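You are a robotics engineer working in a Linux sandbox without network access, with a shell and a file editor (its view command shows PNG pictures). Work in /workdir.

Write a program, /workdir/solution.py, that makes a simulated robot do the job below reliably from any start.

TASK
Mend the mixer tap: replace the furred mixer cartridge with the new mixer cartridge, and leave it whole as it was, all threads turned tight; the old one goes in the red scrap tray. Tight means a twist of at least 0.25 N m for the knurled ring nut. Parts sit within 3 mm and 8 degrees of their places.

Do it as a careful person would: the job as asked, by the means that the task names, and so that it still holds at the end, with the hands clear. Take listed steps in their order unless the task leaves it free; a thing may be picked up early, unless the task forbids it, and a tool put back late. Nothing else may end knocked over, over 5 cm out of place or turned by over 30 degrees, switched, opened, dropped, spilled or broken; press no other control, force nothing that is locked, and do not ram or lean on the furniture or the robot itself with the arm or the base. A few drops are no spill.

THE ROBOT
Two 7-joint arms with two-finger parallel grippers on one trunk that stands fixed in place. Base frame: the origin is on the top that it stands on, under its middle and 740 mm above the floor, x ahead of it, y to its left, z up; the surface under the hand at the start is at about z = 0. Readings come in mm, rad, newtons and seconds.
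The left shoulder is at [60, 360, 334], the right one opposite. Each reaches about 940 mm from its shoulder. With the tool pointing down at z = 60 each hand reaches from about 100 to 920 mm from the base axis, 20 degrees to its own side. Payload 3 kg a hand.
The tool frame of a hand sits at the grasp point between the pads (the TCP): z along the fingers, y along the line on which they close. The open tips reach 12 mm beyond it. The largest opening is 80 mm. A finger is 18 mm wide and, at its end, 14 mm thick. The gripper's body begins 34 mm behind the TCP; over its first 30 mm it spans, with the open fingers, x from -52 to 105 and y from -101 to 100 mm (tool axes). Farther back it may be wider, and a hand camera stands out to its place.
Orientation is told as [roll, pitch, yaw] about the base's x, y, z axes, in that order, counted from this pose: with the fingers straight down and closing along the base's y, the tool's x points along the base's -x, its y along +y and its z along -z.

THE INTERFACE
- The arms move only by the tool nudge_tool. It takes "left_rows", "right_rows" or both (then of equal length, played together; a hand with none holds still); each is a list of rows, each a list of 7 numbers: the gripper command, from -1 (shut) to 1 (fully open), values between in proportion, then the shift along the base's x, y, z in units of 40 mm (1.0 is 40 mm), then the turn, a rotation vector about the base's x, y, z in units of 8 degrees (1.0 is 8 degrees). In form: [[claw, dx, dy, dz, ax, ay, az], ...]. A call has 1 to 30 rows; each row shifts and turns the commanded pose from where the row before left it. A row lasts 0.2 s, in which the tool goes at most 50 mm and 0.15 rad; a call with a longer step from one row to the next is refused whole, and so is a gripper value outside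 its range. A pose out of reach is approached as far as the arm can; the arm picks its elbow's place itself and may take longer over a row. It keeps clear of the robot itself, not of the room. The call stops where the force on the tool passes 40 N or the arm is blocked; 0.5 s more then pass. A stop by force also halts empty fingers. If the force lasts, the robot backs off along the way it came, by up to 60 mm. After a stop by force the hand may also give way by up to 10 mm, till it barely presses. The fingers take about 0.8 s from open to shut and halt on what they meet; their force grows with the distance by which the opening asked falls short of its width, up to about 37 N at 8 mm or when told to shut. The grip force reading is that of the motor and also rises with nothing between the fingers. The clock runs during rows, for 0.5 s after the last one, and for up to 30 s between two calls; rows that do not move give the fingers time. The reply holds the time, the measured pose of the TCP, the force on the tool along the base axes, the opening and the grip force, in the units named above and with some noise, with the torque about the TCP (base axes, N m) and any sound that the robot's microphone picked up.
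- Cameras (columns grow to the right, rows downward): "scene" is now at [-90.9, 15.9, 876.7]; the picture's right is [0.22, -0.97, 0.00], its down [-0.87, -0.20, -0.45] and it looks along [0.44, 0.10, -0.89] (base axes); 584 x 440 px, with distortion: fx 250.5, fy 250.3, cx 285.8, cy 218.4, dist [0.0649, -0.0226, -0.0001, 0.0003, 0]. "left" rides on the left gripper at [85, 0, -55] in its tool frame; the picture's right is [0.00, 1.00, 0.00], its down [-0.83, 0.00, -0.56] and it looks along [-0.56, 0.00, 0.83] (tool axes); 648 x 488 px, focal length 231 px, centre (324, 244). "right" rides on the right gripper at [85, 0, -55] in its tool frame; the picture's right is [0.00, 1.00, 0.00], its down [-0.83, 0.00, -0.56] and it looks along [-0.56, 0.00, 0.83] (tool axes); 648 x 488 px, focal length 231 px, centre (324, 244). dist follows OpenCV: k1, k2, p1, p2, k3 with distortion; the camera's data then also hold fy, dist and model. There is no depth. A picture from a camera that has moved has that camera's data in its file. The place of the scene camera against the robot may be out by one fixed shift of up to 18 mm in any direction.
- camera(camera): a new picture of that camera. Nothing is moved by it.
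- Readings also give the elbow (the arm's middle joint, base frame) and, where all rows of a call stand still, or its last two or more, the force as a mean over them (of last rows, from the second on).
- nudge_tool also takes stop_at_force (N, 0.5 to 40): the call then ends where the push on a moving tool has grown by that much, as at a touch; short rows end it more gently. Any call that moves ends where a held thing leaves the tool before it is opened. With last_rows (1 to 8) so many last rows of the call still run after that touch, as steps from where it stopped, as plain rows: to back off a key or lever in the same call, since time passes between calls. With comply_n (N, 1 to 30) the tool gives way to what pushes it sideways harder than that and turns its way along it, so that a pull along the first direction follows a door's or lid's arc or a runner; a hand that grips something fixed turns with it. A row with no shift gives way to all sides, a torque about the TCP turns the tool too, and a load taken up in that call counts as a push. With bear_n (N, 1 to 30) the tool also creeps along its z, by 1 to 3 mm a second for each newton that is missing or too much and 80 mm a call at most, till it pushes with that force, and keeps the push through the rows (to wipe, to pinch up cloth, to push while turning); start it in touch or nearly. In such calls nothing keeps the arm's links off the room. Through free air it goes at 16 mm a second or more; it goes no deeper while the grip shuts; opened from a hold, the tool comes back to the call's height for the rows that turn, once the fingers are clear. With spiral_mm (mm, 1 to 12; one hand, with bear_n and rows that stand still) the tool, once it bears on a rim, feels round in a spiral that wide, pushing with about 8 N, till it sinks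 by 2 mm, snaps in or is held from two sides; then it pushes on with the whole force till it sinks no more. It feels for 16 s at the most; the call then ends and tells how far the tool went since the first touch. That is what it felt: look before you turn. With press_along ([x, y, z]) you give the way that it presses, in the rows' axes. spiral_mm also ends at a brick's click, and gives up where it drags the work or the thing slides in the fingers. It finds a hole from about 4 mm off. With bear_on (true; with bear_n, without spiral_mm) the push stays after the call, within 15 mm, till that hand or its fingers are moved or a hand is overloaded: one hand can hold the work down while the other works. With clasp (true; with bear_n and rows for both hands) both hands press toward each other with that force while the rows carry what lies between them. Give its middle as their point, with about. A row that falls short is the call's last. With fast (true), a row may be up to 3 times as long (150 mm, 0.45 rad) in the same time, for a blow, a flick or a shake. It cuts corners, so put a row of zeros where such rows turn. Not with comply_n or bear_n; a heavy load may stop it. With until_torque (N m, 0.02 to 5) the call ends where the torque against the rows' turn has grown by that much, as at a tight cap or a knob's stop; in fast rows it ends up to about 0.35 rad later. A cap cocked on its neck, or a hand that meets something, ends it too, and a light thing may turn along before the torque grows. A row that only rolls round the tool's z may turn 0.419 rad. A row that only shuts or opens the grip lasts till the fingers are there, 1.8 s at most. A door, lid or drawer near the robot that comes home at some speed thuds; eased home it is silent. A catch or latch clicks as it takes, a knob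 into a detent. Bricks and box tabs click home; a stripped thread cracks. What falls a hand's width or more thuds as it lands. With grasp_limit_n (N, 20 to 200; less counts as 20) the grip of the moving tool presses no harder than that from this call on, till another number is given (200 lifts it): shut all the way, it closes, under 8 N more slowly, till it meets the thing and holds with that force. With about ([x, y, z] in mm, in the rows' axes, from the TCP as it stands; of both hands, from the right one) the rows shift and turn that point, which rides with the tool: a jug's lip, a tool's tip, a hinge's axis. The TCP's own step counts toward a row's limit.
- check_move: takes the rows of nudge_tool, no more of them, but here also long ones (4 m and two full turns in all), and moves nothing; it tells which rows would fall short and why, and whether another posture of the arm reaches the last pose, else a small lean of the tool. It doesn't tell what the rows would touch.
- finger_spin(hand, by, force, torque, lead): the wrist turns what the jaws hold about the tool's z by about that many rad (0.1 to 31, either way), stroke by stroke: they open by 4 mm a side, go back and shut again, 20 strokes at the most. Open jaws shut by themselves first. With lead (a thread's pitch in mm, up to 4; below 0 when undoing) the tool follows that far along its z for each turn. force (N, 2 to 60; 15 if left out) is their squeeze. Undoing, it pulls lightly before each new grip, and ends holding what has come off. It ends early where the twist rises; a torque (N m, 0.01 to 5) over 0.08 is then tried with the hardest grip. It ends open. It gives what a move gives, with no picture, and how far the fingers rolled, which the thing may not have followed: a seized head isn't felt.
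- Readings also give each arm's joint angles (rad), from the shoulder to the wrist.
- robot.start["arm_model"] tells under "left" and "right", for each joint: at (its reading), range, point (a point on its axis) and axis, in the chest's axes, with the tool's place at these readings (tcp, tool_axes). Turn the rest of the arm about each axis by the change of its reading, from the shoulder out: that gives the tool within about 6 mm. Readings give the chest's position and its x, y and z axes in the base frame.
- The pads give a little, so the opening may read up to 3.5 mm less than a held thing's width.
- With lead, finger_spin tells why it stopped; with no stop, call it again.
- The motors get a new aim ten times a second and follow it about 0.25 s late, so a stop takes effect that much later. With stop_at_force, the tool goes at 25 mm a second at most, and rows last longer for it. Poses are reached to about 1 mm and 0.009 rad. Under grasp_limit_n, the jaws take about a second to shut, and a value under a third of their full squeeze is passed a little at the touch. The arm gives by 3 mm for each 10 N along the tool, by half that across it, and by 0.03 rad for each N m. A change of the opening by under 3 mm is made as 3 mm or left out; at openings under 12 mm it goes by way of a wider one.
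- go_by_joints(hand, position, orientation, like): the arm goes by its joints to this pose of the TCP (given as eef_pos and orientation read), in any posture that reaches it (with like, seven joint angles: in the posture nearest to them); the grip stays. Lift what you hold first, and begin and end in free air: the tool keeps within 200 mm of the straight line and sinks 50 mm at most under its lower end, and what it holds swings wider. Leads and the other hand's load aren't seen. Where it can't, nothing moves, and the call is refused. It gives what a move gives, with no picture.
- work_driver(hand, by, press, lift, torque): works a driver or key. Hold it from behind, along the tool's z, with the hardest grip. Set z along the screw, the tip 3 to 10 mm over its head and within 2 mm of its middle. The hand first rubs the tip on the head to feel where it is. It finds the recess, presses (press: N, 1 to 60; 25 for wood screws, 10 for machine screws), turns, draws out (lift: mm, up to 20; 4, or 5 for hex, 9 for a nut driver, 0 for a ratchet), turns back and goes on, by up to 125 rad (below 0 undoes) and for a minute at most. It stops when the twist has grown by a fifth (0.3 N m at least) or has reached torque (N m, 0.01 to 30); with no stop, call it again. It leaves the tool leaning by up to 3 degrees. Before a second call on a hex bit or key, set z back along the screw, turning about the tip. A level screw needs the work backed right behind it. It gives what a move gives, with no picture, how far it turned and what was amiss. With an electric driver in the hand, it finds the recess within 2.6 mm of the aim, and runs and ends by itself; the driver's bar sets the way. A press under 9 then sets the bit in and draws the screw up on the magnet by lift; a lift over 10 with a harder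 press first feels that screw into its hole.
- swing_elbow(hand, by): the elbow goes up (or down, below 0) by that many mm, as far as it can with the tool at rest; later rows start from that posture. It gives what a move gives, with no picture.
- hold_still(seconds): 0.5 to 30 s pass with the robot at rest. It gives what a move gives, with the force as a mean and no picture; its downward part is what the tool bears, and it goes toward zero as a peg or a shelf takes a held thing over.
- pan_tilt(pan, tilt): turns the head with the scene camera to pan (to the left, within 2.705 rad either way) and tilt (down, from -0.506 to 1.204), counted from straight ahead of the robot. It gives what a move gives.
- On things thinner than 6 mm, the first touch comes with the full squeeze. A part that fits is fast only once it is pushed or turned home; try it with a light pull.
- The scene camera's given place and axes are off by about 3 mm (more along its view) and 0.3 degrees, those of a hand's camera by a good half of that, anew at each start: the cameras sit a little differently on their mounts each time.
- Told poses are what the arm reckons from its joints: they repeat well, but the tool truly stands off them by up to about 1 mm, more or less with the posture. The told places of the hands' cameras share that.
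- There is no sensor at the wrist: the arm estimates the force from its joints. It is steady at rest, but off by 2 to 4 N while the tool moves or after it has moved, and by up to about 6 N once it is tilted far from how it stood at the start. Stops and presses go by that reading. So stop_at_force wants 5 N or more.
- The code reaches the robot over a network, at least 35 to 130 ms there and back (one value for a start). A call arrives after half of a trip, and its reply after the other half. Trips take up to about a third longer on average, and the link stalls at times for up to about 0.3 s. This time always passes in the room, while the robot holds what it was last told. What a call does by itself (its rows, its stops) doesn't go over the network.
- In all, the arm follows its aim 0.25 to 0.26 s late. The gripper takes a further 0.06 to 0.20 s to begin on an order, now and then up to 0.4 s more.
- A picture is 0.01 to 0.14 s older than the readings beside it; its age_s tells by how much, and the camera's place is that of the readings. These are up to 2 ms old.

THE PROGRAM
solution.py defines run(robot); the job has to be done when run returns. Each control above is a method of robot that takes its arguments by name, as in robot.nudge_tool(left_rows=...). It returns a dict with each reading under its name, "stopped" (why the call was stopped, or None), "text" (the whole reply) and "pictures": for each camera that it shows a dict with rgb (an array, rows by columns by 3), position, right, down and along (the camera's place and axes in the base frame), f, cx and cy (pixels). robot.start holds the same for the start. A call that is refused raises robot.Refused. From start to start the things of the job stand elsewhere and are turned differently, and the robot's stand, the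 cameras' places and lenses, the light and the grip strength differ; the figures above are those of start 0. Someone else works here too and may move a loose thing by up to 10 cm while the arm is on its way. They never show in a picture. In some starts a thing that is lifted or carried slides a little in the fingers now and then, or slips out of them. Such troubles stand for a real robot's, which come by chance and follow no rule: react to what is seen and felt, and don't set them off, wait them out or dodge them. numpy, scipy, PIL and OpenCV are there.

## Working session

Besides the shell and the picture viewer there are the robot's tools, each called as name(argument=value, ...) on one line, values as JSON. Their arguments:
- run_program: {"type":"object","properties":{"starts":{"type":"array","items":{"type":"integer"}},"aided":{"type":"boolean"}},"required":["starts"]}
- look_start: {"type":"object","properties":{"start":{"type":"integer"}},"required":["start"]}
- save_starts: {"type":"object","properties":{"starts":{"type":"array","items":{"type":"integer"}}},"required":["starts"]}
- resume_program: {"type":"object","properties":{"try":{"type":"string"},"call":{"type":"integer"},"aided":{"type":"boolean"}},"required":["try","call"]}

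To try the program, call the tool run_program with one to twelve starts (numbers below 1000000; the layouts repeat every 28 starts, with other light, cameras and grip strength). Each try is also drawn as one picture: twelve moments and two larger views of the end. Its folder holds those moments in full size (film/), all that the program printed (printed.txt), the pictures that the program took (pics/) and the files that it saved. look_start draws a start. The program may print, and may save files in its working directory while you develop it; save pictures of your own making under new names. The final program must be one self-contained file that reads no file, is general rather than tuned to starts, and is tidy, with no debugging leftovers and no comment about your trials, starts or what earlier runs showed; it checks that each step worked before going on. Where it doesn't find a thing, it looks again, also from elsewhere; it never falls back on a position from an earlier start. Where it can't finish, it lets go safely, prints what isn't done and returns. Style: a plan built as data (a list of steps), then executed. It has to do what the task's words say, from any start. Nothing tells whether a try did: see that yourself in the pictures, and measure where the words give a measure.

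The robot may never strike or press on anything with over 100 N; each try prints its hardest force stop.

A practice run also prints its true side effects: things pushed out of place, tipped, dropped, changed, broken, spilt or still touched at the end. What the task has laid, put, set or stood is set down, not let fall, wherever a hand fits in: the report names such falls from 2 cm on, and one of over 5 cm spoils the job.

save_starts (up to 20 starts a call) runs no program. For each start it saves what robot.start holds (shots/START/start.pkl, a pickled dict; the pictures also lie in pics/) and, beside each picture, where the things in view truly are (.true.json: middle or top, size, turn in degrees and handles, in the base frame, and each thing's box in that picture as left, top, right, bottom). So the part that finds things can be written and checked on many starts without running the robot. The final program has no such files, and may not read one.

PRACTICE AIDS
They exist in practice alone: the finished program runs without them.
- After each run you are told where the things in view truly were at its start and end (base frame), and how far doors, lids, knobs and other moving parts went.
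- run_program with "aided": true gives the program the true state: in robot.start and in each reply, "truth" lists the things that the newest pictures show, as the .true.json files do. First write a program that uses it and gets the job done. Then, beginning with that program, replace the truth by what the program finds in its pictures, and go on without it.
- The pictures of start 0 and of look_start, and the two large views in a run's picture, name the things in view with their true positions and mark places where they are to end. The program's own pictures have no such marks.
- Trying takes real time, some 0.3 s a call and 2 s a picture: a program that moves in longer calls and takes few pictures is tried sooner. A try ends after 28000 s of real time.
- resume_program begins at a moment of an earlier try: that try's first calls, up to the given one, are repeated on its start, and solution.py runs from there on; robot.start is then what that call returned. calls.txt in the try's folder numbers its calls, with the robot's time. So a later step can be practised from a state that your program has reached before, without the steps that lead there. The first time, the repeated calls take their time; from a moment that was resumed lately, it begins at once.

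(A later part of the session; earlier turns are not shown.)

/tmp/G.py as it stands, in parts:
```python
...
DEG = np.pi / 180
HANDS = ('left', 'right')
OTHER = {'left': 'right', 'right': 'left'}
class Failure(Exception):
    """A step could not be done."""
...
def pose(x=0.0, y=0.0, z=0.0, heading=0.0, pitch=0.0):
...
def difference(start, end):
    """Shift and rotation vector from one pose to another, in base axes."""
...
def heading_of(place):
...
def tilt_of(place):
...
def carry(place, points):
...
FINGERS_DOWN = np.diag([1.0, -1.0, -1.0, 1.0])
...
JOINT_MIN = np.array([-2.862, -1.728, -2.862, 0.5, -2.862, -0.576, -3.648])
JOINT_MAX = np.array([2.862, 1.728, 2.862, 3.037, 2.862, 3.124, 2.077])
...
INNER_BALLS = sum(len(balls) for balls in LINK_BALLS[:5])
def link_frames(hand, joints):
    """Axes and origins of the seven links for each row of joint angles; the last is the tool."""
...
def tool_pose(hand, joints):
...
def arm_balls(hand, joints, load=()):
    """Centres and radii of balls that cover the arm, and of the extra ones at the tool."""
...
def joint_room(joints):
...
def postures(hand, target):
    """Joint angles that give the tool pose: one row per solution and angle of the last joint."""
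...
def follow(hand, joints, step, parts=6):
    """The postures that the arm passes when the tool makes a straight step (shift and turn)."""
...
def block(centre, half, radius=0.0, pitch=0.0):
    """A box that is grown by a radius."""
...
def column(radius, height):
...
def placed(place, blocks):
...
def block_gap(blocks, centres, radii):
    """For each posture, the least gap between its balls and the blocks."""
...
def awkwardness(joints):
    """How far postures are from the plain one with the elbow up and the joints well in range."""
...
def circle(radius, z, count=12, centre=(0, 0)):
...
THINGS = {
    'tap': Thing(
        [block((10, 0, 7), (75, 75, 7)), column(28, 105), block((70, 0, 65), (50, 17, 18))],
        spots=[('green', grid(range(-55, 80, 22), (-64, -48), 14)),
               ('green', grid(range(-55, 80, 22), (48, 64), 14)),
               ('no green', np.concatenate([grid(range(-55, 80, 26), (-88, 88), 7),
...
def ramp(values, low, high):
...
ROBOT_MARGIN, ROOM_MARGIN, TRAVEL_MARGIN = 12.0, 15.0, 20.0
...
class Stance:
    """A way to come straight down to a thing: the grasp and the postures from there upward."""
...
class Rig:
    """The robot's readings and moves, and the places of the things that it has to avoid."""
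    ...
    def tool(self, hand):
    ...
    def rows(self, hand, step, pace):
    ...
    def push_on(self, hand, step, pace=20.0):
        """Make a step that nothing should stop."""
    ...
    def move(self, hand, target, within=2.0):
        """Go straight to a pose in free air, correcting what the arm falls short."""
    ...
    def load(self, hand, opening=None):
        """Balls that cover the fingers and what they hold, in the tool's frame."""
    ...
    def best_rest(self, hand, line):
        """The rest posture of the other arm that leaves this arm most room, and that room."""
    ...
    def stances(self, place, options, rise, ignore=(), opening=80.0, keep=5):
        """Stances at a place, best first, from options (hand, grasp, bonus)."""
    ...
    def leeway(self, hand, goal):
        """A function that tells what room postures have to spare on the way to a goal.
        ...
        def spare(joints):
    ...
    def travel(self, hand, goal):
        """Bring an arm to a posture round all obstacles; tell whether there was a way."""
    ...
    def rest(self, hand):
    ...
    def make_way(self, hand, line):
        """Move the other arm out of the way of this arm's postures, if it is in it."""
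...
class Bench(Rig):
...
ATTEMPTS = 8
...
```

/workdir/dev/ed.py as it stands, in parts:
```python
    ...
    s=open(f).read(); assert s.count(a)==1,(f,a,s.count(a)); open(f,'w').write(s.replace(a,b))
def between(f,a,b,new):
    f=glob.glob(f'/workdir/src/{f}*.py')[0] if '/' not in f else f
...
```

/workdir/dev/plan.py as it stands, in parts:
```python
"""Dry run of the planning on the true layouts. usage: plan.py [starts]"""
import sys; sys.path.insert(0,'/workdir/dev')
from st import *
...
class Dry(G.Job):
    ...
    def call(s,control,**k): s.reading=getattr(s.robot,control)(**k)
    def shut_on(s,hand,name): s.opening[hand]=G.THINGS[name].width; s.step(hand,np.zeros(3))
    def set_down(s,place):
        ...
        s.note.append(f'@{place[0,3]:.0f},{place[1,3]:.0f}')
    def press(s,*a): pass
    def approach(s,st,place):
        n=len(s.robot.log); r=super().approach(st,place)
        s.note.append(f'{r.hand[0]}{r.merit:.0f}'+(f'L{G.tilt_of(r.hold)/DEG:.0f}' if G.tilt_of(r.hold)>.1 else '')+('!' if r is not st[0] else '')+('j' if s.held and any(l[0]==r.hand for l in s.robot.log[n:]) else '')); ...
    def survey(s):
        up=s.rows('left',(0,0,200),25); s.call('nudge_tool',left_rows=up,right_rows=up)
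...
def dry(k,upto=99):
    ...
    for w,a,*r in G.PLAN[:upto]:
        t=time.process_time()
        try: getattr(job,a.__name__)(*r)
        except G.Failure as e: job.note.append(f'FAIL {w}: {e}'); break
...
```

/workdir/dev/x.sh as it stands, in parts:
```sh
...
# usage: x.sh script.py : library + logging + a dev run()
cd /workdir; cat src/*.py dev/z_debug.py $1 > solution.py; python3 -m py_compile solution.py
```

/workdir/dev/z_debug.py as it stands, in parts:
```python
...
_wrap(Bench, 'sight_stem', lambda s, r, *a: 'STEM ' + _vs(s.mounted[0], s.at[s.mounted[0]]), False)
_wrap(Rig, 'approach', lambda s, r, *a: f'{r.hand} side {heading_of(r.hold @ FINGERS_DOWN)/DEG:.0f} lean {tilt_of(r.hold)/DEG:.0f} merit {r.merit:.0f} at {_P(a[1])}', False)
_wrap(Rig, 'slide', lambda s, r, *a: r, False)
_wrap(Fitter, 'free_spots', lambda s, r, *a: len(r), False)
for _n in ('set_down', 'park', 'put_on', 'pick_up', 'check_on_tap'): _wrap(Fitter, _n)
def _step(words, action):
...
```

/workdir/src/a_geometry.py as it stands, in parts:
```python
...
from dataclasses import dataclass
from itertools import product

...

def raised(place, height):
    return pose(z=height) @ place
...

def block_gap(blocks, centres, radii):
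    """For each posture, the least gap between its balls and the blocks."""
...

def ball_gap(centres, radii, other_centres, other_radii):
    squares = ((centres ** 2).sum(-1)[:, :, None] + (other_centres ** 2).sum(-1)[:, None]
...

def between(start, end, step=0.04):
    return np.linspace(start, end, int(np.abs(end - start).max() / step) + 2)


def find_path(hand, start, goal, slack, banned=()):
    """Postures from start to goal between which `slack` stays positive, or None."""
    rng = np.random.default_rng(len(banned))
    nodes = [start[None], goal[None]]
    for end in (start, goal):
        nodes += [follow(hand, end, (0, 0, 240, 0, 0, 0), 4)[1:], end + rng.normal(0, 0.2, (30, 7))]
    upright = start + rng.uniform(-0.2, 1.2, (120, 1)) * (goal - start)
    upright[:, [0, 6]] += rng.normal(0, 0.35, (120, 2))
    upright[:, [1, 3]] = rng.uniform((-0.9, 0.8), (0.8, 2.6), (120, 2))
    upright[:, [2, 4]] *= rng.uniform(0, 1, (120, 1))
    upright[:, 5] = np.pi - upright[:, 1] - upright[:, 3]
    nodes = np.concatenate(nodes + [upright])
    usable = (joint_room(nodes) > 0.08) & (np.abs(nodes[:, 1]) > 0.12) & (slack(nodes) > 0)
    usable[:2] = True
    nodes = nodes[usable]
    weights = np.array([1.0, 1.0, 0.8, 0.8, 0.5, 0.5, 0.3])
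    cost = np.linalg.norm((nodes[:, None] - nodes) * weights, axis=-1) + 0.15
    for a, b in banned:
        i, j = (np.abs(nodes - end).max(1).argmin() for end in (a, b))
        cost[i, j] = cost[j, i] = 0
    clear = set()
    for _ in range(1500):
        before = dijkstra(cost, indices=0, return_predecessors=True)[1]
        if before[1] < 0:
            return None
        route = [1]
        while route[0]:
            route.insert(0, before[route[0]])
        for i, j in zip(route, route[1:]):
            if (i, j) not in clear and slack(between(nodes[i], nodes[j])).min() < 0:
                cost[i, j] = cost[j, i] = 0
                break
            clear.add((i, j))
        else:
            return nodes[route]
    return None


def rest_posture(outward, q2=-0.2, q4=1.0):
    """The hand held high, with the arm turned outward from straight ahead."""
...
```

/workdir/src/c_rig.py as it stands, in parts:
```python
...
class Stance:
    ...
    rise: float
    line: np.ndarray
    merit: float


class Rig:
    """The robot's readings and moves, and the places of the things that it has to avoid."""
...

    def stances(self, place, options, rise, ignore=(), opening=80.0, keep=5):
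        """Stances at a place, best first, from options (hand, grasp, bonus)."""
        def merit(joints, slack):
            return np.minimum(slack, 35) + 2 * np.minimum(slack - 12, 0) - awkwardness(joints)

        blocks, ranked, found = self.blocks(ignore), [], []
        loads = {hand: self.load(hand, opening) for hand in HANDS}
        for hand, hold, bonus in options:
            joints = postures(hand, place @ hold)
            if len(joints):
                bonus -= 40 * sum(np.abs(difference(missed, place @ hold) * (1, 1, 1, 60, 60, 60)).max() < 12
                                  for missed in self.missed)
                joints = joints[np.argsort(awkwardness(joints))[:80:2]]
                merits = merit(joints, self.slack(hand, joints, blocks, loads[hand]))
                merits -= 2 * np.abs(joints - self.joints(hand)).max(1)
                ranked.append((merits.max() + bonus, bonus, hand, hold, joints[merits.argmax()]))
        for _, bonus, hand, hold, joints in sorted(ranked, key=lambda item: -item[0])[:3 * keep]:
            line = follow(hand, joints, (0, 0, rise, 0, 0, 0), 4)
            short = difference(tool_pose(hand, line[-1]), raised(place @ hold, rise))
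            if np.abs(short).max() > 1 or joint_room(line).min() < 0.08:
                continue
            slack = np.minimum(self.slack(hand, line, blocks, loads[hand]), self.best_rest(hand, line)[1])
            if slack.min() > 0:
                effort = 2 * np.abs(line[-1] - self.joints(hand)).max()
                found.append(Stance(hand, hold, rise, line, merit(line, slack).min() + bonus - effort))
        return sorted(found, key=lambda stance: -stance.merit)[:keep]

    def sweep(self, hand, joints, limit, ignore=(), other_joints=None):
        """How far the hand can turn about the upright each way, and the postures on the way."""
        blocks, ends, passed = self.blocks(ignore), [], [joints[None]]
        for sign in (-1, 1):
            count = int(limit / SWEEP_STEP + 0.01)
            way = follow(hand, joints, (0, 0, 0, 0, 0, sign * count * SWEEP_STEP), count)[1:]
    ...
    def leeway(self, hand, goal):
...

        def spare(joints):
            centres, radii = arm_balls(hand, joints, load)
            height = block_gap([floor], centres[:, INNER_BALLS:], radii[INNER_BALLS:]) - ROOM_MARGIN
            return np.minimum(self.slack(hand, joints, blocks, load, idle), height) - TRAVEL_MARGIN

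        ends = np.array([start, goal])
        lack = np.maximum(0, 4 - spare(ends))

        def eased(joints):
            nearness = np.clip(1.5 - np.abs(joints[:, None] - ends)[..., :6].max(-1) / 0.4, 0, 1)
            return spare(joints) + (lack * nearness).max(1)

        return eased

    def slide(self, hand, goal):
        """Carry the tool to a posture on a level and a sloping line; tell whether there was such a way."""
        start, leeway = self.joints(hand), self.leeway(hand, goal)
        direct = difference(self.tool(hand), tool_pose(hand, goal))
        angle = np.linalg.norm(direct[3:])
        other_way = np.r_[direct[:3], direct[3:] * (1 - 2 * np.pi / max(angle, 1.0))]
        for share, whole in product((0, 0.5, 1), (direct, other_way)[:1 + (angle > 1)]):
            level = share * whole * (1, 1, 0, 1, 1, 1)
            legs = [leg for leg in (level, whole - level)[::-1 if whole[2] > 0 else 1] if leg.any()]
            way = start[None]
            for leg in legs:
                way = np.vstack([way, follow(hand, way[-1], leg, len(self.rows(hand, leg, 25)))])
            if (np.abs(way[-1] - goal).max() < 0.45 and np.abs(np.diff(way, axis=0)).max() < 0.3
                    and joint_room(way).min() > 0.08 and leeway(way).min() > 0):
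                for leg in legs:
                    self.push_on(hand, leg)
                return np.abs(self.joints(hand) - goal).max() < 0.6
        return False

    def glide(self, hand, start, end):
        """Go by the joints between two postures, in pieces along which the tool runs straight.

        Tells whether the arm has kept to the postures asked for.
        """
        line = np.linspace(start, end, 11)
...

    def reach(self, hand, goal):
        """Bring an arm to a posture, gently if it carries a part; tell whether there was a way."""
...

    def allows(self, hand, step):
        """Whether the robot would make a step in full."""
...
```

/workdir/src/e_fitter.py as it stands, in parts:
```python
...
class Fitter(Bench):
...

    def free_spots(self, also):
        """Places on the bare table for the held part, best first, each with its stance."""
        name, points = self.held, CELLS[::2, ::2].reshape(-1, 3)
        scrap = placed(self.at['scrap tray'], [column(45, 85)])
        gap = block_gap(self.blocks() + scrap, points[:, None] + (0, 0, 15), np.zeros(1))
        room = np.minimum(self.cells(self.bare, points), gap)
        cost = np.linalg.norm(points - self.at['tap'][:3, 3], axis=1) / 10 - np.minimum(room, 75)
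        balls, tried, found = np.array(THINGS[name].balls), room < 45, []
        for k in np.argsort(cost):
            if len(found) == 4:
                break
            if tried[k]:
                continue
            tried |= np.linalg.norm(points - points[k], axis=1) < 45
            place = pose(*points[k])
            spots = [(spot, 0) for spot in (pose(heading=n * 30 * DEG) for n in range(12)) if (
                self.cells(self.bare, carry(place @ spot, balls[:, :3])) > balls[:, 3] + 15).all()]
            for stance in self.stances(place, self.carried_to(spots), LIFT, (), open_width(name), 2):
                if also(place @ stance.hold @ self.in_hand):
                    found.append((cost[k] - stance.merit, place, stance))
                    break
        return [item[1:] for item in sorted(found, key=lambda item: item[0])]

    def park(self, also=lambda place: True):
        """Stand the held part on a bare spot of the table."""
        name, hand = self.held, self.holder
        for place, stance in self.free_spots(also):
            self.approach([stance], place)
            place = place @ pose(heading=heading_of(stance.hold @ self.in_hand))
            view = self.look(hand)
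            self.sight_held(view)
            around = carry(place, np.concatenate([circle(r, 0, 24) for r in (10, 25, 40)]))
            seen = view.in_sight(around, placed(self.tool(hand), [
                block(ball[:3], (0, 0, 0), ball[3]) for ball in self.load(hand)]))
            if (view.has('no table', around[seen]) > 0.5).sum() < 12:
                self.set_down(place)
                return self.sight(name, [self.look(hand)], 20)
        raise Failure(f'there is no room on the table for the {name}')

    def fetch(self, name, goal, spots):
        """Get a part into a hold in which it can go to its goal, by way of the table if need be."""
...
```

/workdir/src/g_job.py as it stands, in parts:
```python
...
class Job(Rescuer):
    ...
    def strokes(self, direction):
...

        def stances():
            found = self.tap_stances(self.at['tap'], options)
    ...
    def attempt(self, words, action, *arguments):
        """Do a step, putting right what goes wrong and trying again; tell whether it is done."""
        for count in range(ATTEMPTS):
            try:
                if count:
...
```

```bash
cd /workdir && export OMP_NUM_THREADS=1 OPENBLAS_NUM_THREADS=1 && cp -r src /tmp/src_v2 && cat > /tmp/e.py <<'E'
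import sys; sys.path.insert(0,'/workdir/dev')
from ed import *
between('a_','def block_gap','def ball_gap','''def block_gap(blocks, centres, radii, far=80.0):
    """For each posture, the least gap between its balls and the blocks, up to `far`."""
    gap = np.full(len(centres), far)
    low, high = centres.min(0) - radii[:, None], centres.max(0) + radii[:, None]
    for frame, half, radius in blocks:
        middle, reach = frame[:3, 3], np.abs(frame[:3, :3]) @ half + radius + far
        near = ((low < middle + reach) & (high > middle - reach)).all(1)
        if near.any():
            beyond = np.abs((centres[:, near] - middle) @ frame[:3, :3]) - half
            distance = np.linalg.norm(np.maximum(beyond, 0), axis=-1) + np.minimum(beyond.max(-1), 0)
            gap = np.minimum(gap, (distance - radius - radii[near]).min(-1))
    return gap


''')
between('c_','    def stances','    def sweep','''    def stances(self, place, options, rise, ignore=(), opening=80.0, keep=5):
        """Stances at a place, best first, from options (hand, grasp, bonus)."""
        def merit(hand, joints, slack):
            effort = 2 * np.abs(joints - self.joints(hand)).max(1)
            return np.minimum(slack, 35) + 2 * np.minimum(slack - 12, 0) - awkwardness(joints) - effort

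        blocks, ranked, found = self.blocks(ignore), [], []
        loads = {hand: self.load(hand, opening) for hand in HANDS}
        for hand, hold, bonus in options:
            joints = postures(hand, place @ hold)
            if not len(joints):
                continue
            bonus -= 40 * sum(alike(missed, place @ hold) for missed in self.missed)
            joints = joints[np.argsort(awkwardness(joints))[:120:3]]
            slack = self.slack(hand, joints, blocks, loads[hand])
            merits, unused = merit(hand, joints, slack) + bonus, slack > 0
            for k in np.argsort(-merits):
                if unused[k]:
                    ranked.append((merits[k], bonus, hand, hold, joints[k]))
                    unused &= np.abs(joints - joints[k]).max(1) > 0.7
        for best, bonus, hand, hold, joints in sorted(ranked, key=lambda item: -item[0])[:12 * keep]:
            if sum(stance.merit > best - 3 for stance in found) >= keep:
                break
            line = follow(hand, joints, (0, 0, rise, 0, 0, 0), 4)
            if (alike(tool_pose(hand, line[-1]), raised(place @ hold, rise), 1) and joint_room(line).min() > 0.08
                    and np.abs(np.diff(line, axis=0)).max() < 0.35):
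                slack = np.minimum(self.slack(hand, line, blocks, loads[hand]), self.best_rest(hand, line)[1])
                if slack.min() > 0:
                    found.append(Stance(hand, hold, rise, line, merit(hand, line, slack).min() + bonus))
        return sorted(found, key=lambda stance: -stance.merit)[:keep]

''')
sub('a_','def raised(','''def alike(a, b, within=12.0):
    """Whether two poses differ by less than so many mm and degrees."""
    return np.abs(difference(a, b) / (1, 1, 1, DEG, DEG, DEG)).max() < within


def raised(''')
sub('a_','for _ in range(1500):','for _ in range(600):')
between('e_','    def free_spots','    def press','''    def free_spots(self, also):
        """Places on the bare table for the held part, best first, each with its stance."""
        name, points = self.held, CELLS[::2, ::2].reshape(-1, 3)
        scrap = placed(self.at['scrap tray'], [column(45, 85)])
        gap = block_gap(self.blocks() + scrap, points[:, None] + (0, 0, 15), np.zeros(1))
        room = np.minimum(self.cells(self.bare, points), gap)
        cost = (np.linalg.norm(points - self.at['tap'][:3, 3], axis=1) / 12 - np.minimum(room, 75)
                + np.maximum(0, 260 - points[:, 0]) / 4)
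        balls, tried, found = np.array(THINGS[name].balls), room < 45, []
        for k in np.argsort(cost):
            while found and found[-1][0] < cost[k] - 25:
                yield found.pop()[1:]
            if tried[k] or cost[k] > 30:
                continue
            tried |= np.linalg.norm(points - points[k], axis=1) < 45
            place = pose(*points[k])
            spots = [(spot, 0) for spot in (pose(heading=n * 30 * DEG) for n in range(12)) if (
                self.cells(self.bare, carry(place @ spot, balls[:, :3])) > balls[:, 3] + 15).all()]
            for stance in self.stances(place, self.carried_to(spots), LIFT, (), open_width(name), 3):
                if also(place @ stance.hold @ self.in_hand):
                    found = sorted(found + [(cost[k] - stance.merit, place, stance)], key=lambda item: -item[0])
                    break

    def park(self, also=lambda place: True):
        """Stand the held part on a bare spot of the table."""
        name, hand = self.held, self.holder
        for place, stance in islice(self.free_spots(also), 6):
            if not self.get_to(stance, place):
                continue
            place = place @ pose(heading=heading_of(stance.hold @ self.in_hand))
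            view = self.look(hand)
            self.sight_held(view)
            around = carry(place, np.concatenate([circle(r, 0, 24) for r in (10, 25, 40)]))
            seen = view.in_sight(around, placed(self.tool(hand), [
                block(ball[:3], (0, 0, 0), ball[3]) for ball in self.load(hand)]))
            if (view.has('no table', around[seen]) > 0.5).sum() < 12:
                self.set_down(place)
                return self.sight(name, [self.look(hand)], 20)
        raise Failure(f'there is no room on the table for the {name}')

    def fitting_grasps(self, name, goal, spots, leans):
        """The ways to take a part with which it can go to one of several spots at its goal."""
        return [(hand, hold, bonus + stance.merit / 2) for hand, hold, bonus in grasps(name, leans)
                for stance in self.part_stances(name, goal, at_spots(spots, hand, hold), 1)]

    def fetch(self, name, goal, spots):
        """Get a part into a hold in which it can go to its goal, by way of the table if need be."""
        for _ in range(4):
            if self.held and self.part_stances(name, goal, self.carried_to(spots), 1):
                return
            fitting = self.fitting_grasps(name, goal, spots, LEANS[:1])
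            if not fitting or not self.held and 'cartridge' in name and not any(
                    stance.merit > 0 for stance in self.part_stances(name, self.at[name], fitting, 1)):
                fitting += self.fitting_grasps(name, goal, spots, LEANS[1:5])
            if self.held:
                self.park(lambda place: self.part_stances(name, place, fitting, 1))
            direct = self.part_stances(name, self.at[name], fitting, 1)
            self.pick_up(name, fitting if direct else grasps(name))
        raise Failure(f'no arm can bring the {name} where it belongs')

''')
between('c_','    def approach',None,'''    def get_to(self, stance, place):
        """Go to the top of a stance; tell whether the tool is there and can go down."""
        hand, self.aim = stance.hand, place @ stance.hold
        if self.make_way(hand, stance.line) and self.reach(hand, stance.line[-1]):
            self.move(hand, raised(self.aim, stance.rise))
            if self.allows(hand, (0, 0, -stance.rise)):
                return True
        self.missed.append(self.aim)
        return False

    def approach(self, stances, place):
        """Go to the top of the first stance that can be reached, and return it."""
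        for stance in stances:
            if self.get_to(stance, place):
                return stance
        raise Failure('no arm can get there')
''')
sub('a_','from itertools import product','from itertools import islice, product')
sub('g_','''        for count in range(ATTEMPTS):
''','''        self.missed = []
        for count in range(ATTEMPTS):
''')
between('dev/plan.py','    def approach(s','    def survey','''    def get_to(s,r,place):
        n=len(s.robot.log); ok=super().get_to(r,place)
        s.note.append(f'{r.hand[0]}{r.merit:.0f}'+(f'L{G.tilt_of(r.hold)/DEG:.0f}' if G.tilt_of(r.hold)>.1 else '')+('' if ok else '!')+('j' if s.held and any(l[0]==r.hand for l in s.robot.log[n:]) else '')); return ok
''')
sub('dev/plan.py',"s.opening[hand]=G.THINGS[name].width;","s.opening[hand]=23.8 if 'cart' in name and (np.linalg.inv(s.at[name])@s.aim)[2,3]<60 else G.THINGS[name].width;")
sub('dev/plan.py',"        t=time.process_time()\n","        t=time.process_time(); job.missed=[]\n")
sub('dev/z_debug.py',"_wrap(Rig, 'approach', lambda s, r, *a: f'{r.hand} side {heading_of(r.hold @ FINGERS_DOWN)/DEG:.0f} lean {tilt_of(r.hold)/DEG:.0f} merit {r.merit:.0f} at {_P(a[1])}', False)","_wrap(Rig, 'get_to', lambda s, ok, r, *a: f'{ok} {r.hand} side {heading_of(r.hold @ FINGERS_DOWN)/DEG:.0f} lean {tilt_of(r.hold)/DEG:.0f} merit {r.merit:.0f} at {_P(a[0])}', False)")
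sub('dev/z_debug.py',"_wrap(Fitter, 'free_spots', lambda s, r, *a: len(r), False)\n","")
E
python3 /tmp/e.py && timeout 570 python3 dev/plan.py 4 11 18 0 1 2 3 5 6 7 8 9 10 12
```

```text
4: 70s | l5| l10 l23j @320,-50| l7 l33j @400,30| l5 l31j @400,130| l135 l27j @500,170| l1 l-7 @232,88| l62L25! l59! r56L25! l54! l51! FAIL find the lug of the new cartridge: no arm can get there
11: 122s | l29| l35 l27 @340,-30| l34 l23j @400,50| l34 l33j @440,130| l161 l33 @560,150| l26L15 l15L15 @233,126 [45s]| r62! l62L25! r61L25! r61! l57! FAIL find the lug of the new cartridge: no arm can get there
18: 99s | l9| l13 l31j @260,-130| l10 l25j @380,-10| l10 l28j @420,70| l139 l26j @420,210| l16L15 l20L15 @230,84 [44s]| l61L25! l59L25! l55! r54L25 l46L25 [38s]| l2! FAIL put the new cartridge in: no arm can get there
0: 34s | r28| r34 r9j @280,290| r34 r33j @440,-170| r33 r33j @540,-170| r161 r30j @660,-170| r39 r17 @223,-54| r73L25 l11L25| l-51L45 l30L45j @320,-190 r4 r26j| r47 r31j| r162 128deg| r50 r33j| r50 r33| r31 r31||
1: 22s | r23| r28 r16 @260,130| r29 r22 @440,-130| r28 r33 @520,-170| r156 r21 @380,-190| r37 r17 @226,-54| r71L25 r22| r-68L15 r27L15j| r31 r27| r157 128deg| r47 r26| r36 r28| r32 r27||
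2: 31s | r28| r29 r12j @280,270| r34 r29j @480,-70| r33 r20j @300,170| r159 r31j @440,-150| r49 r32 @300,-32| r73L25 l15L25| r-51L30 r13L30j| r45 r33| r162 120deg| r35 r30| r50 r31| r30 r26||
3: 25s | r21| r12 r30 @280,190| r26 r26 @380,-130| r23 r21 @340,90| r136 r31 @460,-170| r34 r20 @219,-38| r90 r49| r-37L30 r-6L30j| r29 r1| r146 96deg| r30 r23| r37 r18| r35 r6||
5: 38s | r28| r34 r16 @300,170| r34 r26j @380,-150| r32 r22j @540,-150| r161 r27j @580,-250| r43 r22 @213,-27| r72L25 l16L25| r-26L30 r13L30j| r44 r30j| r163 128deg| r39 r32j| r43 r33| r35 r31||
6: 34s | r28| r34 r13j @300,150| r33 r28j @400,-170| r33 r25j @560,-170| r161 r2 @260,310| r46 r27 @232,-12| r69L25 l16L25| r-77L15 r16L15j| r23 r31j| r162 128deg| r42 r30j| r44 r33| r35 r31||
7: 25s | r28| r33 r10j @300,250| r32 r26j @380,-150| r33 r23 @280,90| r161 r33j @480,-150| r39 r15 @202,-49| r77 r41| r-17L15 r28L15j| r49 r33j| r162 128deg| r35 r33| r43 r33| r33 r30||
8: 29s | r29| r34 r23j @580,-210| r32 r31j @540,-370| r32 r16 @320,-10| r162 r21j @660,-270| r41 r18 @197,-37| r77| r-17L30 r25L30| r39 r22j| r161 128deg| r26 r31| r49 r31j| r40 r31j||
9: 36s | r29| r33 r27j @440,-230| r33 r23j @540,-250| r33 r22j @620,-210| r160 r32j @580,-330| r24 r21 @320,170 l-3 l32j @268,-136| r89 r51| r38 r33| r48 r32j| r162 128deg| r39 r31j| r42 r30j| r45 r29j||
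10: 24s | r29| r35 r27 @380,-70| r34 r31j @500,-130| r33 r28j @400,-170| r161 r33j @600,-130| r39 r12 @198,-59| r83 r50| r-11L15 r29L15j| r50 r33j| r162 128deg| r43 r33j| r49 r31j| r44 r34||
12: 20s | r28| r35 r28j @440,-270| r33 r6j @320,190| r34 r18 @320,50| r162 r26j @560,-270| r40 r14 @279,-105| r90 r53| r27 r33j| r43 r26j| r161 128deg| r40 r34| r27 r28| r44 r32||
```

```bash
cd /workdir && export OMP_NUM_THREADS=1 OPENBLAS_NUM_THREADS=1 && cat > dev/t42.py <<'E'
import sys; sys.path.insert(0,'/workdir/dev')
from plan import *
k=int(sys.argv[1])
old=G.Rig.slide
def slide(s,hand,goal):
    start=s.joints(hand); T=s.tool(hand); lee=s.leeway(hand,goal); r=old(s,hand,goal)
    if not r:
        d=G.difference(T,G.tool_pose(hand,goal)); print(s.held,'from',start,'to',goal,'d',d[:3].round(),(d[3:]/DEG).round())
        for share in (0,.5,1):
            level=share*d*(1,1,0,1,1,1); way=start[None]
            for leg in [l for l in (level,d-level)[::-1 if d[2]>0 else 1] if l.any()]: way=np.vstack([way,G.follow(hand,way[-1],leg,len(s.rows(hand,leg,25)))])
            L=lee(way); print('   end',way[-1]-goal,f'jump {np.abs(np.diff(way,axis=0)).max():.2f} room {G.joint_room(way).min():.2f} lee {L.min():.0f}',why(s,hand,way[L.argmin()]))
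    return r
G.Rig.slide=slide
job,t=dry(k,int(sys.argv[2]) if len(sys.argv)>2 else 99); print(' '.join(job.note))
E
python3 dev/t42.py 0 7 & python3 dev/t42.py 9 7 > /tmp/o18; wait; cat /tmp/o18
```

```text
lever from [ 1.38  0.1  -0.    2.27  0.    0.77 -1.67] to [ 1.24  0.73  0.01  1.64 -0.01  0.77  0.55] d [ 120.  130. -128.] [   0.    0. -135.]
   end [ 0.29  0.03 -0.33 -0.01  0.32  0.03 -0.19] jump 0.13 room 0.77 lee -7 arm33/0 shroud38/46 nut44/46 post46/25
   end [ 0.25  0.03 -0.29 -0.01  0.28  0.02 -0.17] jump 0.12 room 0.77 lee -12 arm11/0 old cartridge50/51 ring61/51 shroud63/51
   end [ 0.23  0.02 -0.27 -0.01  0.26  0.02 -0.15] jump 0.13 room 0.77 lee -27 arm-19/0 post74/25 foot80/0 leaflet80/0
ring from [ 1.37  0.1   0.02  2.27 -0.    0.77  0.07] to [ 0.45  0.19  0.01  2.64 -0.01  0.32 -0.58] d [ 280. -330. -132.] [  0.  -0. -15.]
   end [ 0.4   0.01 -0.36 -0.    0.22  0.01 -0.16] jump 0.07 room 0.35 lee -12 foot80/0 leaflet80/0 lever80/0 new cartridge80/0
   end [ 0.44  0.02 -0.4  -0.01  0.24  0.01 -0.18] jump 0.08 room 0.35 lee -15 foot80/0 leaflet80/0 lever80/0 new cartridge80/0
   end [ 0.49  0.02 -0.43 -0.01  0.27  0.01 -0.2 ] jump 0.11 room 0.39 lee -18 foot80/0 leaflet80/0 lever80/0 new cartridge80/0
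shroud from [ 1.38  0.1   0.    2.27 -0.    0.77 -1.32] to [ 0.38  0.32 -0.    2.34  0.    0.48 -0.5 ] d [ 380. -330. -116.] [   0.   -0. -105.]
   end [ 0.47  0.04 -0.44 -0.01  0.32  0.02 -0.22] jump 0.05 room 0.50 lee -28 leaflet-4/37 foot80/0 lever80/0 new cartridge80/0
   end [ 0.45  0.03 -0.42 -0.01  0.3   0.02 -0.21] jump 0.05 room 0.52 lee -19 leaflet57/36 foot80/0 lever80/0 new cartridge80/0
   end [ 0.43  0.03 -0.4  -0.01  0.28  0.02 -0.2 ] jump 0.06 room 0.53 lee -17 leaflet57/36 foot80/0 lever80/0 new cartridge80/0
nut from [ 1.58  0.11 -0.2   2.27  0.03  0.77 -0.4 ] to [ 0.25  0.59  0.06  1.91 -0.06  0.65 -2.2 ] d [ 500. -330. -127.] [-0. -0. 45.]
   end [ 0.4   0.04 -0.41 -0.01  0.38  0.03 -0.25] jump 0.09 room 0.61 lee -70 leaflet-36/32 foot80/0 lever80/0 new cartridge80/0
   end [ 0.46  0.05 -0.48 -0.01  0.44  0.04 -0.28] jump 0.09 room 0.63 lee -60 leaflet-28/32 foot80/0 lever80/0 new cartridge80/0
   end [ 0.5   0.06 -0.52 -0.02  0.49  0.05 -0.31] jump 0.09 room 0.63 lee -52 leaflet-19/38 foot80/0 lever80/0 new cartridge80/0
| r28 | r34 r9j @280,290 | r34 r33j @440,-170 | r33 r33j @540,-170 | r161 r30j @660,-170 | r39 r17 @223,-54 |
lever from [ 1.17 -0.1   0.02  2.52  0.    0.72  1.17] to [ 0.34  0.13 -0.01  2.72  0.    0.3  -1.59] d [ 212. -293. -128.] [  0.  -0. 109.]
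   end [ 0.51  0.02 -0.46 -0.    0.22  0.01 -0.16] jump 0.23 room 0.26 lee -22 leaflet77/32 foot80/0 new cartridge80/0 nut80/0
   end [ 0.66  0.03 -0.59 -0.01  0.3   0.02 -0.21] jump 0.26 room 0.27 lee -30 leaflet77/32 foot80/0 new cartridge80/0 nut80/0
   end [ 0.81  0.06 -0.73 -0.01  0.39  0.03 -0.28] jump 0.22 room 0.30 lee -30 leaflet77/32 foot80/0 new cartridge80/0 nut80/0
ring from [ 1.23 -0.1  -0.03  2.52 -0.    0.72 -0.92] to [ 0.24  0.31 -0.01  2.42  0.01  0.41 -3.27] d [ 312. -313. -132.] [-0. -0. 79.]
   end [ 0.39  0.03 -0.35 -0.01  0.28  0.02 -0.2 ] jump 0.15 room 0.18 lee -62 leaflet-27/32 lever74/51 foot80/0 new cartridge80/0
   end [ 0.5   0.04 -0.45 -0.01  0.36  0.03 -0.26] jump 0.16 room 0.12 lee -51 leaflet-16/37 foot80/0 lever80/0 new cartridge80/0
   end [ 0.6   0.07 -0.55 -0.02  0.45  0.05 -0.32] jump 0.15 room 0.06 lee -27 leaflet39/25 lever76/51 foot80/0 new cartridge80/0
shroud from [ 1.23 -0.1  -0.04  2.52 -0.01  0.72 -2.31] to [-0.33  0.55  0.59  2.09 -0.5   0.65 -2.72] d [ 392. -273. -116.] [  0.  -0. -11.]
   end [ 0.96 -0.06 -0.95  0.01  0.79 -0.05 -0.53] jump 0.06 room 0.39 lee -56 leaflet-31/32 foot80/0 lever80/0 new cartridge80/0
   end [ 0.99 -0.06 -0.98  0.01  0.82 -0.04 -0.55] jump 0.06 room 0.38 lee -61 leaflet-35/32 foot80/0 lever80/0 new cartridge80/0
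   end [ 1.01 -0.05 -1.    0.01  0.83 -0.04 -0.56] jump 0.06 room 0.37 lee -44 leaflet-18/50 foot80/0 lever80/0 new cartridge80/0
nut from [ 1.28 -0.1  -0.09  2.52 -0.01  0.72 -1.28] to [ 0.05  0.35  0.01  2.32 -0.01  0.46 -1.7 ] d [ 352. -393. -127.] [ -0.   0. -41.]
   end [ 0.54  0.05 -0.5  -0.01  0.41  0.04 -0.29] jump 0.05 room 0.34 lee -53 leaflet-22/37 foot80/0 lever80/0 new cartridge80/0
   end [ 0.57  0.06 -0.53 -0.02  0.43  0.04 -0.3 ] jump 0.07 room 0.37 lee -34 leaflet-2/37 foot80/0 lever80/0 new cartridge80/0
   end [ 0.58  0.06 -0.54 -0.02  0.44  0.05 -0.31] jump 0.06 room 0.37 lee -30 leaflet2/37 foot80/0 lever80/0 new cartridge80/0
old cartridge from [-0.4  -0.57  1.27  2.9   0.96  0.68 -0.02] to [ 1.18  0.19 -0.    2.26  0.    0.7   1.1 ] d [ -52. -306.   44.] [ 0.  0. -4.]
   end [-1.88 -0.87  1.82 -0.06  0.85  0.25 -0.57] jump 0.07 room 0.14 lee 4 leaflet63/51 tap68/51 ownshoulder77/0 foot80/0
   end [-1.87 -0.88  1.82 -0.06  0.86  0.26 -0.57] jump 0.07 room 0.14 lee 4 leaflet63/51 tap68/51 ownshoulder77/0 foot80/0
   end [-1.87 -0.89  1.81 -0.06  0.87  0.27 -0.58] jump 0.10 room 0.14 lee 2 trunk34/19 arm53/0 foot80/0 leaflet80/0
| r29 | r33 r27j @440,-230 | r33 r23j @540,-250 | r33 r22j @620,-210 | r160 r32j @580,-330 | r24 r21 @320,170 l-3 l32j @268,-136 [15s] |
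```

```bash
cd /workdir && export OMP_NUM_THREADS=1 OPENBLAS_NUM_THREADS=1 && cat > /tmp/e.py <<'E'
import sys; sys.path.insert(0,'/workdir/dev')
from ed import *
between('a_','def between(','def rest_posture','''def between(start, end, step=0.04):
    return np.linspace(start, end, int(np.abs(end - start).max() / step) + 2)


def joint_distance(a, b):
    return np.linalg.norm((a - b) * (1.0, 1.0, 0.8, 0.8, 0.5, 0.5, 0.3), axis=-1)


def steady(joints):
    """Which postures are fit to stop at: well in range, and the upper arm not bolt upright."""
    return (joint_room(joints) > 0.08) & (np.abs(joints[..., 1]) > 0.12)


def stepping_stones(hand, start, goal, slack, rng):
    """Grow a tree of free moves from each end till they meet; return the postures on that way."""
    def grow(tree, target):
        branch = tree[joint_distance(np.array([way[-1] for way in tree]), target).argmin()]
        line = between(branch[-1], target)
        free = np.cumprod(slack(line) > 0).astype(bool)
        stops = line[free & (steady(line) | free[-1])][::-1][3 * (not free[-1])::8][::-1]
        tree += [[*branch, *stops[:k + 1]] for k in range(len(stops))]
        return free[-1]

    trees = [[start]], [[goal]]
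    for count in range(400):
        ours, theirs = trees[count % 2], trees[1 - count % 2]
        if count < 2:
            target = follow(hand, ours[0][0], (0, 0, 160, 0, 0, 0), 4)[-1]
        elif count % 6 < 2:
            target = ours[rng.integers(len(ours))][-1] + rng.normal(0, 0.3, 7)
        else:
            target = start + rng.uniform(-0.2, 1.2, 7) * (goal - start) + rng.normal(0, 0.25, 7)
            target[[1, 3]] = rng.uniform((-1.1, 0.7), (0.8, 2.7))
            target[5] = np.pi - target[1] - target[3]
        grow(ours, np.clip(target, JOINT_MIN + 0.1, JOINT_MAX - 0.1))
        if grow(theirs, ours[-1][-1]):
            return np.array(ours[-1] + theirs[-1])
    return None


def find_path(hand, start, goal, slack, banned=()):
    """Postures from start to goal between which `slack` stays positive, or None."""
    stones = stepping_stones(hand, start, goal, slack, np.random.default_rng(len(banned)))
    if stones is None:
        return None
    nodes = np.vstack([start, goal, stones[steady(stones)]])
    cost, clear = joint_distance(nodes[:, None], nodes) + 0.15, set()
    for a, b in banned:
        cost[np.ix_(joint_distance(nodes, a) < 0.1, joint_distance(nodes, b) < 0.1)] = 0
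    while (before := dijkstra(cost, indices=0, return_predecessors=True)[1])[1] >= 0:
        route = [1]
        while route[0]:
            route.insert(0, before[route[0]])
        for i, j in zip(route, route[1:]):
            if (i, j) not in clear and slack(between(nodes[i], nodes[j])).min() < -2:
                cost[i, j] = cost[j, i] = 0
                break
            clear.add((i, j))
        else:
            return nodes[route]
    return None


''')
sub('c_','''    line: np.ndarray
    merit: float
''','''    line: np.ndarray
    merit: float
    blocks: list  # what has to be kept clear of on that line
    load: np.ndarray
''')
sub('c_','''            if (alike(tool_pose(hand, line[-1]), raised(place @ hold, rise), 1) and joint_room(line).min() > 0.08
                    and np.abs(np.diff(line, axis=0)).max() < 0.35):
''','''            if alike(tool_pose(hand, line[-1]), raised(place @ hold, rise), 1) and joint_room(line).min() > 0.08:
''')
sub('c_','''                    found.append(Stance(hand, hold, rise, line, merit(hand, line, slack).min() + bonus))''',
'''                    worth = merit(hand, line, slack).min() + bonus
                    found.append(Stance(hand, hold, rise, line, worth, blocks, loads[hand]))''')
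between('c_','        def spare(joints)','    def glide','''        def spare(joints):
            centres, radii = arm_balls(hand, joints, load)
            height = block_gap([floor], centres[:, INNER_BALLS:], radii[INNER_BALLS:]) - ROOM_MARGIN
            return np.c_[self.slack(hand, joints, blocks, load, idle), height] - TRAVEL_MARGIN

        ends = np.array([start, goal])
        lack, wrists = np.maximum(0, 4 - spare(ends)), link_frames(hand, ends)[1][:, 5:]

        def eased(joints):
            away = np.linalg.norm(link_frames(hand, joints)[1][:, None, 5:] - wrists, axis=-1).max(-1)
            return (spare(joints) + (lack * ramp(-away, -260, -100)[..., None]).max(1)).min(1)

        return eased

    def leads_down(self, stance, joints):
        """Whether the tool can go down from a posture at the top of a stance."""
        line = follow(stance.hand, joints, (0, 0, -stance.rise, 0, 0, 0), 4)
        slack = self.slack(stance.hand, line, stance.blocks, stance.load, self.joints(OTHER[stance.hand]))
        return slack.min() > 0 and awkwardness(line).max() < awkwardness(stance.line).max() + 22

    def straight_way(self, stance):
        """A level and a sloping step that carry the tool to the top of a stance, or none."""
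        hand, goal = stance.hand, stance.line[-1]
        leeway, direct = self.leeway(hand, goal), difference(self.tool(hand), tool_pose(hand, goal))
        angle = np.linalg.norm(direct[3:])
        other_way = np.r_[direct[:3], direct[3:] * (1 - 2 * np.pi / max(angle, 1.0))]
        for share, whole in product((0, 0.5, 1), (direct, other_way)[:1 + (angle > 1)]):
            level = share * whole * (1, 1, 0, 1, 1, 1)
            legs = [leg for leg in (level, whole - level)[::-1 if whole[2] > 0 else 1] if leg.any()]
            way = self.joints(hand)[None]
            for leg in legs:
                way = np.vstack([way, follow(hand, way[-1], leg, len(self.rows(hand, leg, 25)))[1:]])
            if (np.abs(np.diff(way, axis=0)).max(initial=0) < 0.4 and joint_room(way).min() > 0.08
                    and leeway(way).min() > 0 and self.leads_down(stance, way[-1])):
                return legs
        return []

''')
between('c_','    def reach(','    def allows','''    def reach(self, stance):
        """Bring an arm to the top of a stance, gently if it carries a part; tell whether it got there."""
        hand, goal = stance.hand, stance.line[-1]
        legs = self.straight_way(stance) if self.held and hand == self.holder else []
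        for leg in legs:
            self.push_on(hand, leg)
        if legs and alike(self.tool(hand), tool_pose(hand, goal)) and self.leads_down(stance, self.joints(hand)):
            return True
        return self.travel(hand, goal) or self.rest(OTHER[hand]) and self.travel(hand, goal)

''')
sub('c_','self.reach(hand, stance.line[-1])','self.reach(stance)')
sub('e_','''                    found = sorted(found + [(cost[k] - stance.merit, place, stance)], key=lambda item: -item[0])
''','''                    total = cost[k] - stance.merit + 15 * (not self.straight_way(stance))
                    found = sorted(found + [(total, place, stance)], key=lambda item: -item[0])
''')
sub('dev/z_debug.py',"_wrap(Rig, 'slide', lambda s, r, *a: r, False)\n","")
E
python3 /tmp/e.py && timeout 570 python3 dev/plan.py 4 11 18 0 1 2 9 10 12 17 22
```

```text
4: 113s | l7| l11 l19 @320,-50| l9 l30 @400,30| l9 l32 @400,130| l137 l27 @500,170| l8 l-6 @232,88| l62L25! l59! r56L25 l51! l49! l35! l34! l33! FAIL find the lug of the new cartridge: no arm can get there
11: 96s | l29| l35 l27 @340,-30| l34 l23 @400,50| l34 l33 @440,130| l162 l32 @540,170| l26L15 l15L15 @233,126 [47s]| r62 l62L25! l51 [28s]| l13 l31j| l43 l33| l162 128deg| l50 l33| l40 l33| l45 l32||
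18: 67s | l9| l13 l31 @260,-130| l11 l27 @420,30| l12 l30 @400,130| l139 l32 @520,130| l9 l-3 @230,84| l60! l59L25! l56L25! r54L25 l46L25 [44s]| l2! FAIL put the new cartridge in: no arm can get there
0: 21s | r28| r34 r33 @440,-170| r34 r32 @580,-290| r34! r34! r34! r34! r33! FAIL take the shroud off: no arm can get there
1: 43s | r23| r28 r16 @260,130| r29 r22 @440,-130| r28 r21 @380,-190| r156 r30 @520,-230| r37 r17 @226,-54| r73L25 r22| r-68L15 r27L15j| r46 r26| r157 128deg| r31 r27| r36 r28| r32 r27||
2: 41s | r28| r29 r12 @280,270| r34 r32 @460,-130| r34 r20 @300,170| r160 r31 @540,-70| r49 r32 @300,-32| r73L25 l15L25| r-51L30 r13L30j| r42 r31j| r162 128deg| r36 r30| r50 r32| r30 r31||
9: 55s | r29| r33 r27 @440,-230| r33 r32 @560,-370| r34 r30j @540,-250| r161 r32j @660,-250| r24 r-12j @268,-136| r89 r56| r40 r33| r49 r32j| r162 128deg| r49 r30! r20j| r49 r32| r46 r29||
10: 7s | r29| r35 r27 @380,-70| r34 r31 @500,-130| r34! r34! r34! r33! r33! FAIL take the shroud off: no arm can get there
12: 44s | r28| r35 r28 @440,-270| r34 r9 @320,50| r34 r13 @320,190| r161 r27 @540,-330| r40 r14 @279,-105| r90 r53| r27 r33| r47 r27| r160 128deg| r37 r32| r27 r31| r45 r33||
17: 24s | r30| r32 r25 @540,50| r33 r32 @560,-190| r34 r33 @620,-30| r161 r25 @640,-150| r49 r33 @429,203| r90| r35 r33| r39 r32| r162 128deg| r50 r33| r49 r32| r42 r30||
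22: 19s | l30| l34 l33 @620,190| l34 l33 @580,-170| l33 l21 @640,-90| l161 l20 @380,90| l48 l28 @440,272| l91 r87| l47 l33| l41! l40! l39! l38! l33! FAIL put the ring nut on: no arm can get there
```

```bash
cd /workdir && export OMP_NUM_THREADS=1 OPENBLAS_NUM_THREADS=1 && cat > dev/t41.py <<'E'
import sys; sys.path.insert(0,'/workdir/dev')
from plan import *
k=int(sys.argv[1]); N=[0]
old=G.Rig.travel; oldst=G.stepping_stones
def st(*a):
    r=oldst(*a); N.append(None if r is None else len(r)); return r
G.stepping_stones=st
def travel(s,hand,goal):
    t=time.process_time(); q=s.joints(hand); del N[1:]; r=old(s,hand,goal); t=time.process_time()-t
    if not r or t>3:
        print('travel',hand,r,f'{t:.1f}s held',s.held,N[1:],'\n  from',q,G.tool_pose(hand,q)[:3,3].round(),why(s,hand,q),'\n  to  ',goal,G.tool_pose(hand,goal)[:3,3].round(),why(s,hand,goal),'\n  other',s.joints(G.OTHER[hand]))
        N[0]+=1
        if N[0]>=int(sys.argv[2]): sys.exit()
    return r
G.Rig.travel=travel
job,t=dry(k); print(' '.join(job.note))
E
python3 dev/t41.py 10 2 & python3 dev/t41.py 4 6 > /tmp/o18; wait; cat /tmp/o18
```

```text
travel right False 0.1s held None [6] 
  from [ 0.82  0.23 -0.33  2.41  0.15  0.52 -1.54] [ 500. -130.  123.] foot80/0 leaflet80/0 lever80/0 new cartridge80/0 
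  to   [ 1.29  0.21 -0.01  2.12  0.    0.81 -1.17] [226. 185. 215.] old cartridge53/49 shroud75/49 foot80/0 leaflet80/0 
  other [-2.09 -0.2   0.    1.    0.    2.34 -0.8 ]
travel right False 0.1s held None [6] 
  from [ 0.82  0.23 -0.33  2.41  0.15  0.52 -1.54] [ 500. -130.  123.] foot80/0 leaflet80/0 lever80/0 new cartridge80/0 
  to   [ 1.29  0.21 -0.01  2.12  0.    0.81 -1.17] [226. 185. 215.] old cartridge53/49 shroud75/49 foot80/0 leaflet80/0 
  other [-1.92 -0.2   0.    1.    0.    2.34 -0.8 ]
travel left False 6.3s held None [None] 
  from [-1.37  0.6   2.23  2.91 -0.71  0.76 -1.29] [232.  88. 181.] foot80/0 leaflet80/0 lever80/0 new cartridge80/0 
  to   [ 1.39  0.77  0.66  1.45 -0.35  1.51 -2.82] [-133. -231.  180.] trunk47/20 arm53/0 foot57/50 post60/36 
  other [-0.35  0.25  0.    0.7   0.    2.19 -0.8 ]
travel left False 6.0s held None [None] 
  from [-1.37  0.6   2.23  2.91 -0.71  0.76 -1.29] [232.  88. 181.] foot80/0 leaflet80/0 lever80/0 new cartridge80/0 
  to   [ 1.39  0.77  0.66  1.45 -0.35  1.51 -2.82] [-133. -231.  180.] arm2/0 trunk47/20 foot57/50 post60/36 
  other [-1.92 -0.2   0.    1.    0.    2.34 -0.8 ]
travel left False 5.9s held None [None] 
  from [-1.37  0.6   2.23  2.91 -0.71  0.76 -1.29] [232.  88. 181.] foot80/0 leaflet80/0 lever80/0 new cartridge80/0 
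  to   [-0.12 -0.92  1.97  1.92  1.01  1.05  1.71] [-191. -196.  139.] leaflet71/37 foot80/0 lever80/0 new cartridge80/0 
  other [-1.92 -0.2   0.    1.    0.    2.34 -0.8 ]
travel left False 5.7s held None [None] 
  from [-1.37  0.6   2.23  2.91 -0.71  0.76 -1.29] [232.  88. 181.] foot80/0 leaflet80/0 lever80/0 new cartridge80/0 
  to   [-0.12 -0.92  1.97  1.92  1.01  1.05  1.71] [-191. -196.  139.] leaflet71/37 foot80/0 lever80/0 new cartridge80/0 
  other [-1.92 -0.2   0.    1.    0.    2.34 -0.8 ]
travel left False 5.8s held None [None] 
  from [-1.37  0.6   2.23  2.91 -0.71  0.76 -1.29] [232.  88. 181.] foot80/0 leaflet80/0 lever80/0 new cartridge80/0 
  to   [-0.44 -0.82  2.26  1.71  0.75  0.98 -2.69] [-193. -254.  139.] trunk56/20 foot69/46 leaflet80/0 lever80/0 
  other [ 0.17 -0.45  0.    1.3   0.    2.29 -0.8 ]
travel left False 5.6s held None [None] 
  from [-1.37  0.6   2.23  2.91 -0.71  0.76 -1.29] [232.  88. 181.] foot80/0 leaflet80/0 lever80/0 new cartridge80/0 
  to   [-0.44 -0.82  2.26  1.71  0.75  0.98 -2.69] [-193. -254.  139.] trunk56/20 foot69/46 arm72/0 leaflet80/0 
  other [-1.92 -0.2   0.    1.    0.    2.34 -0.8 ]
```

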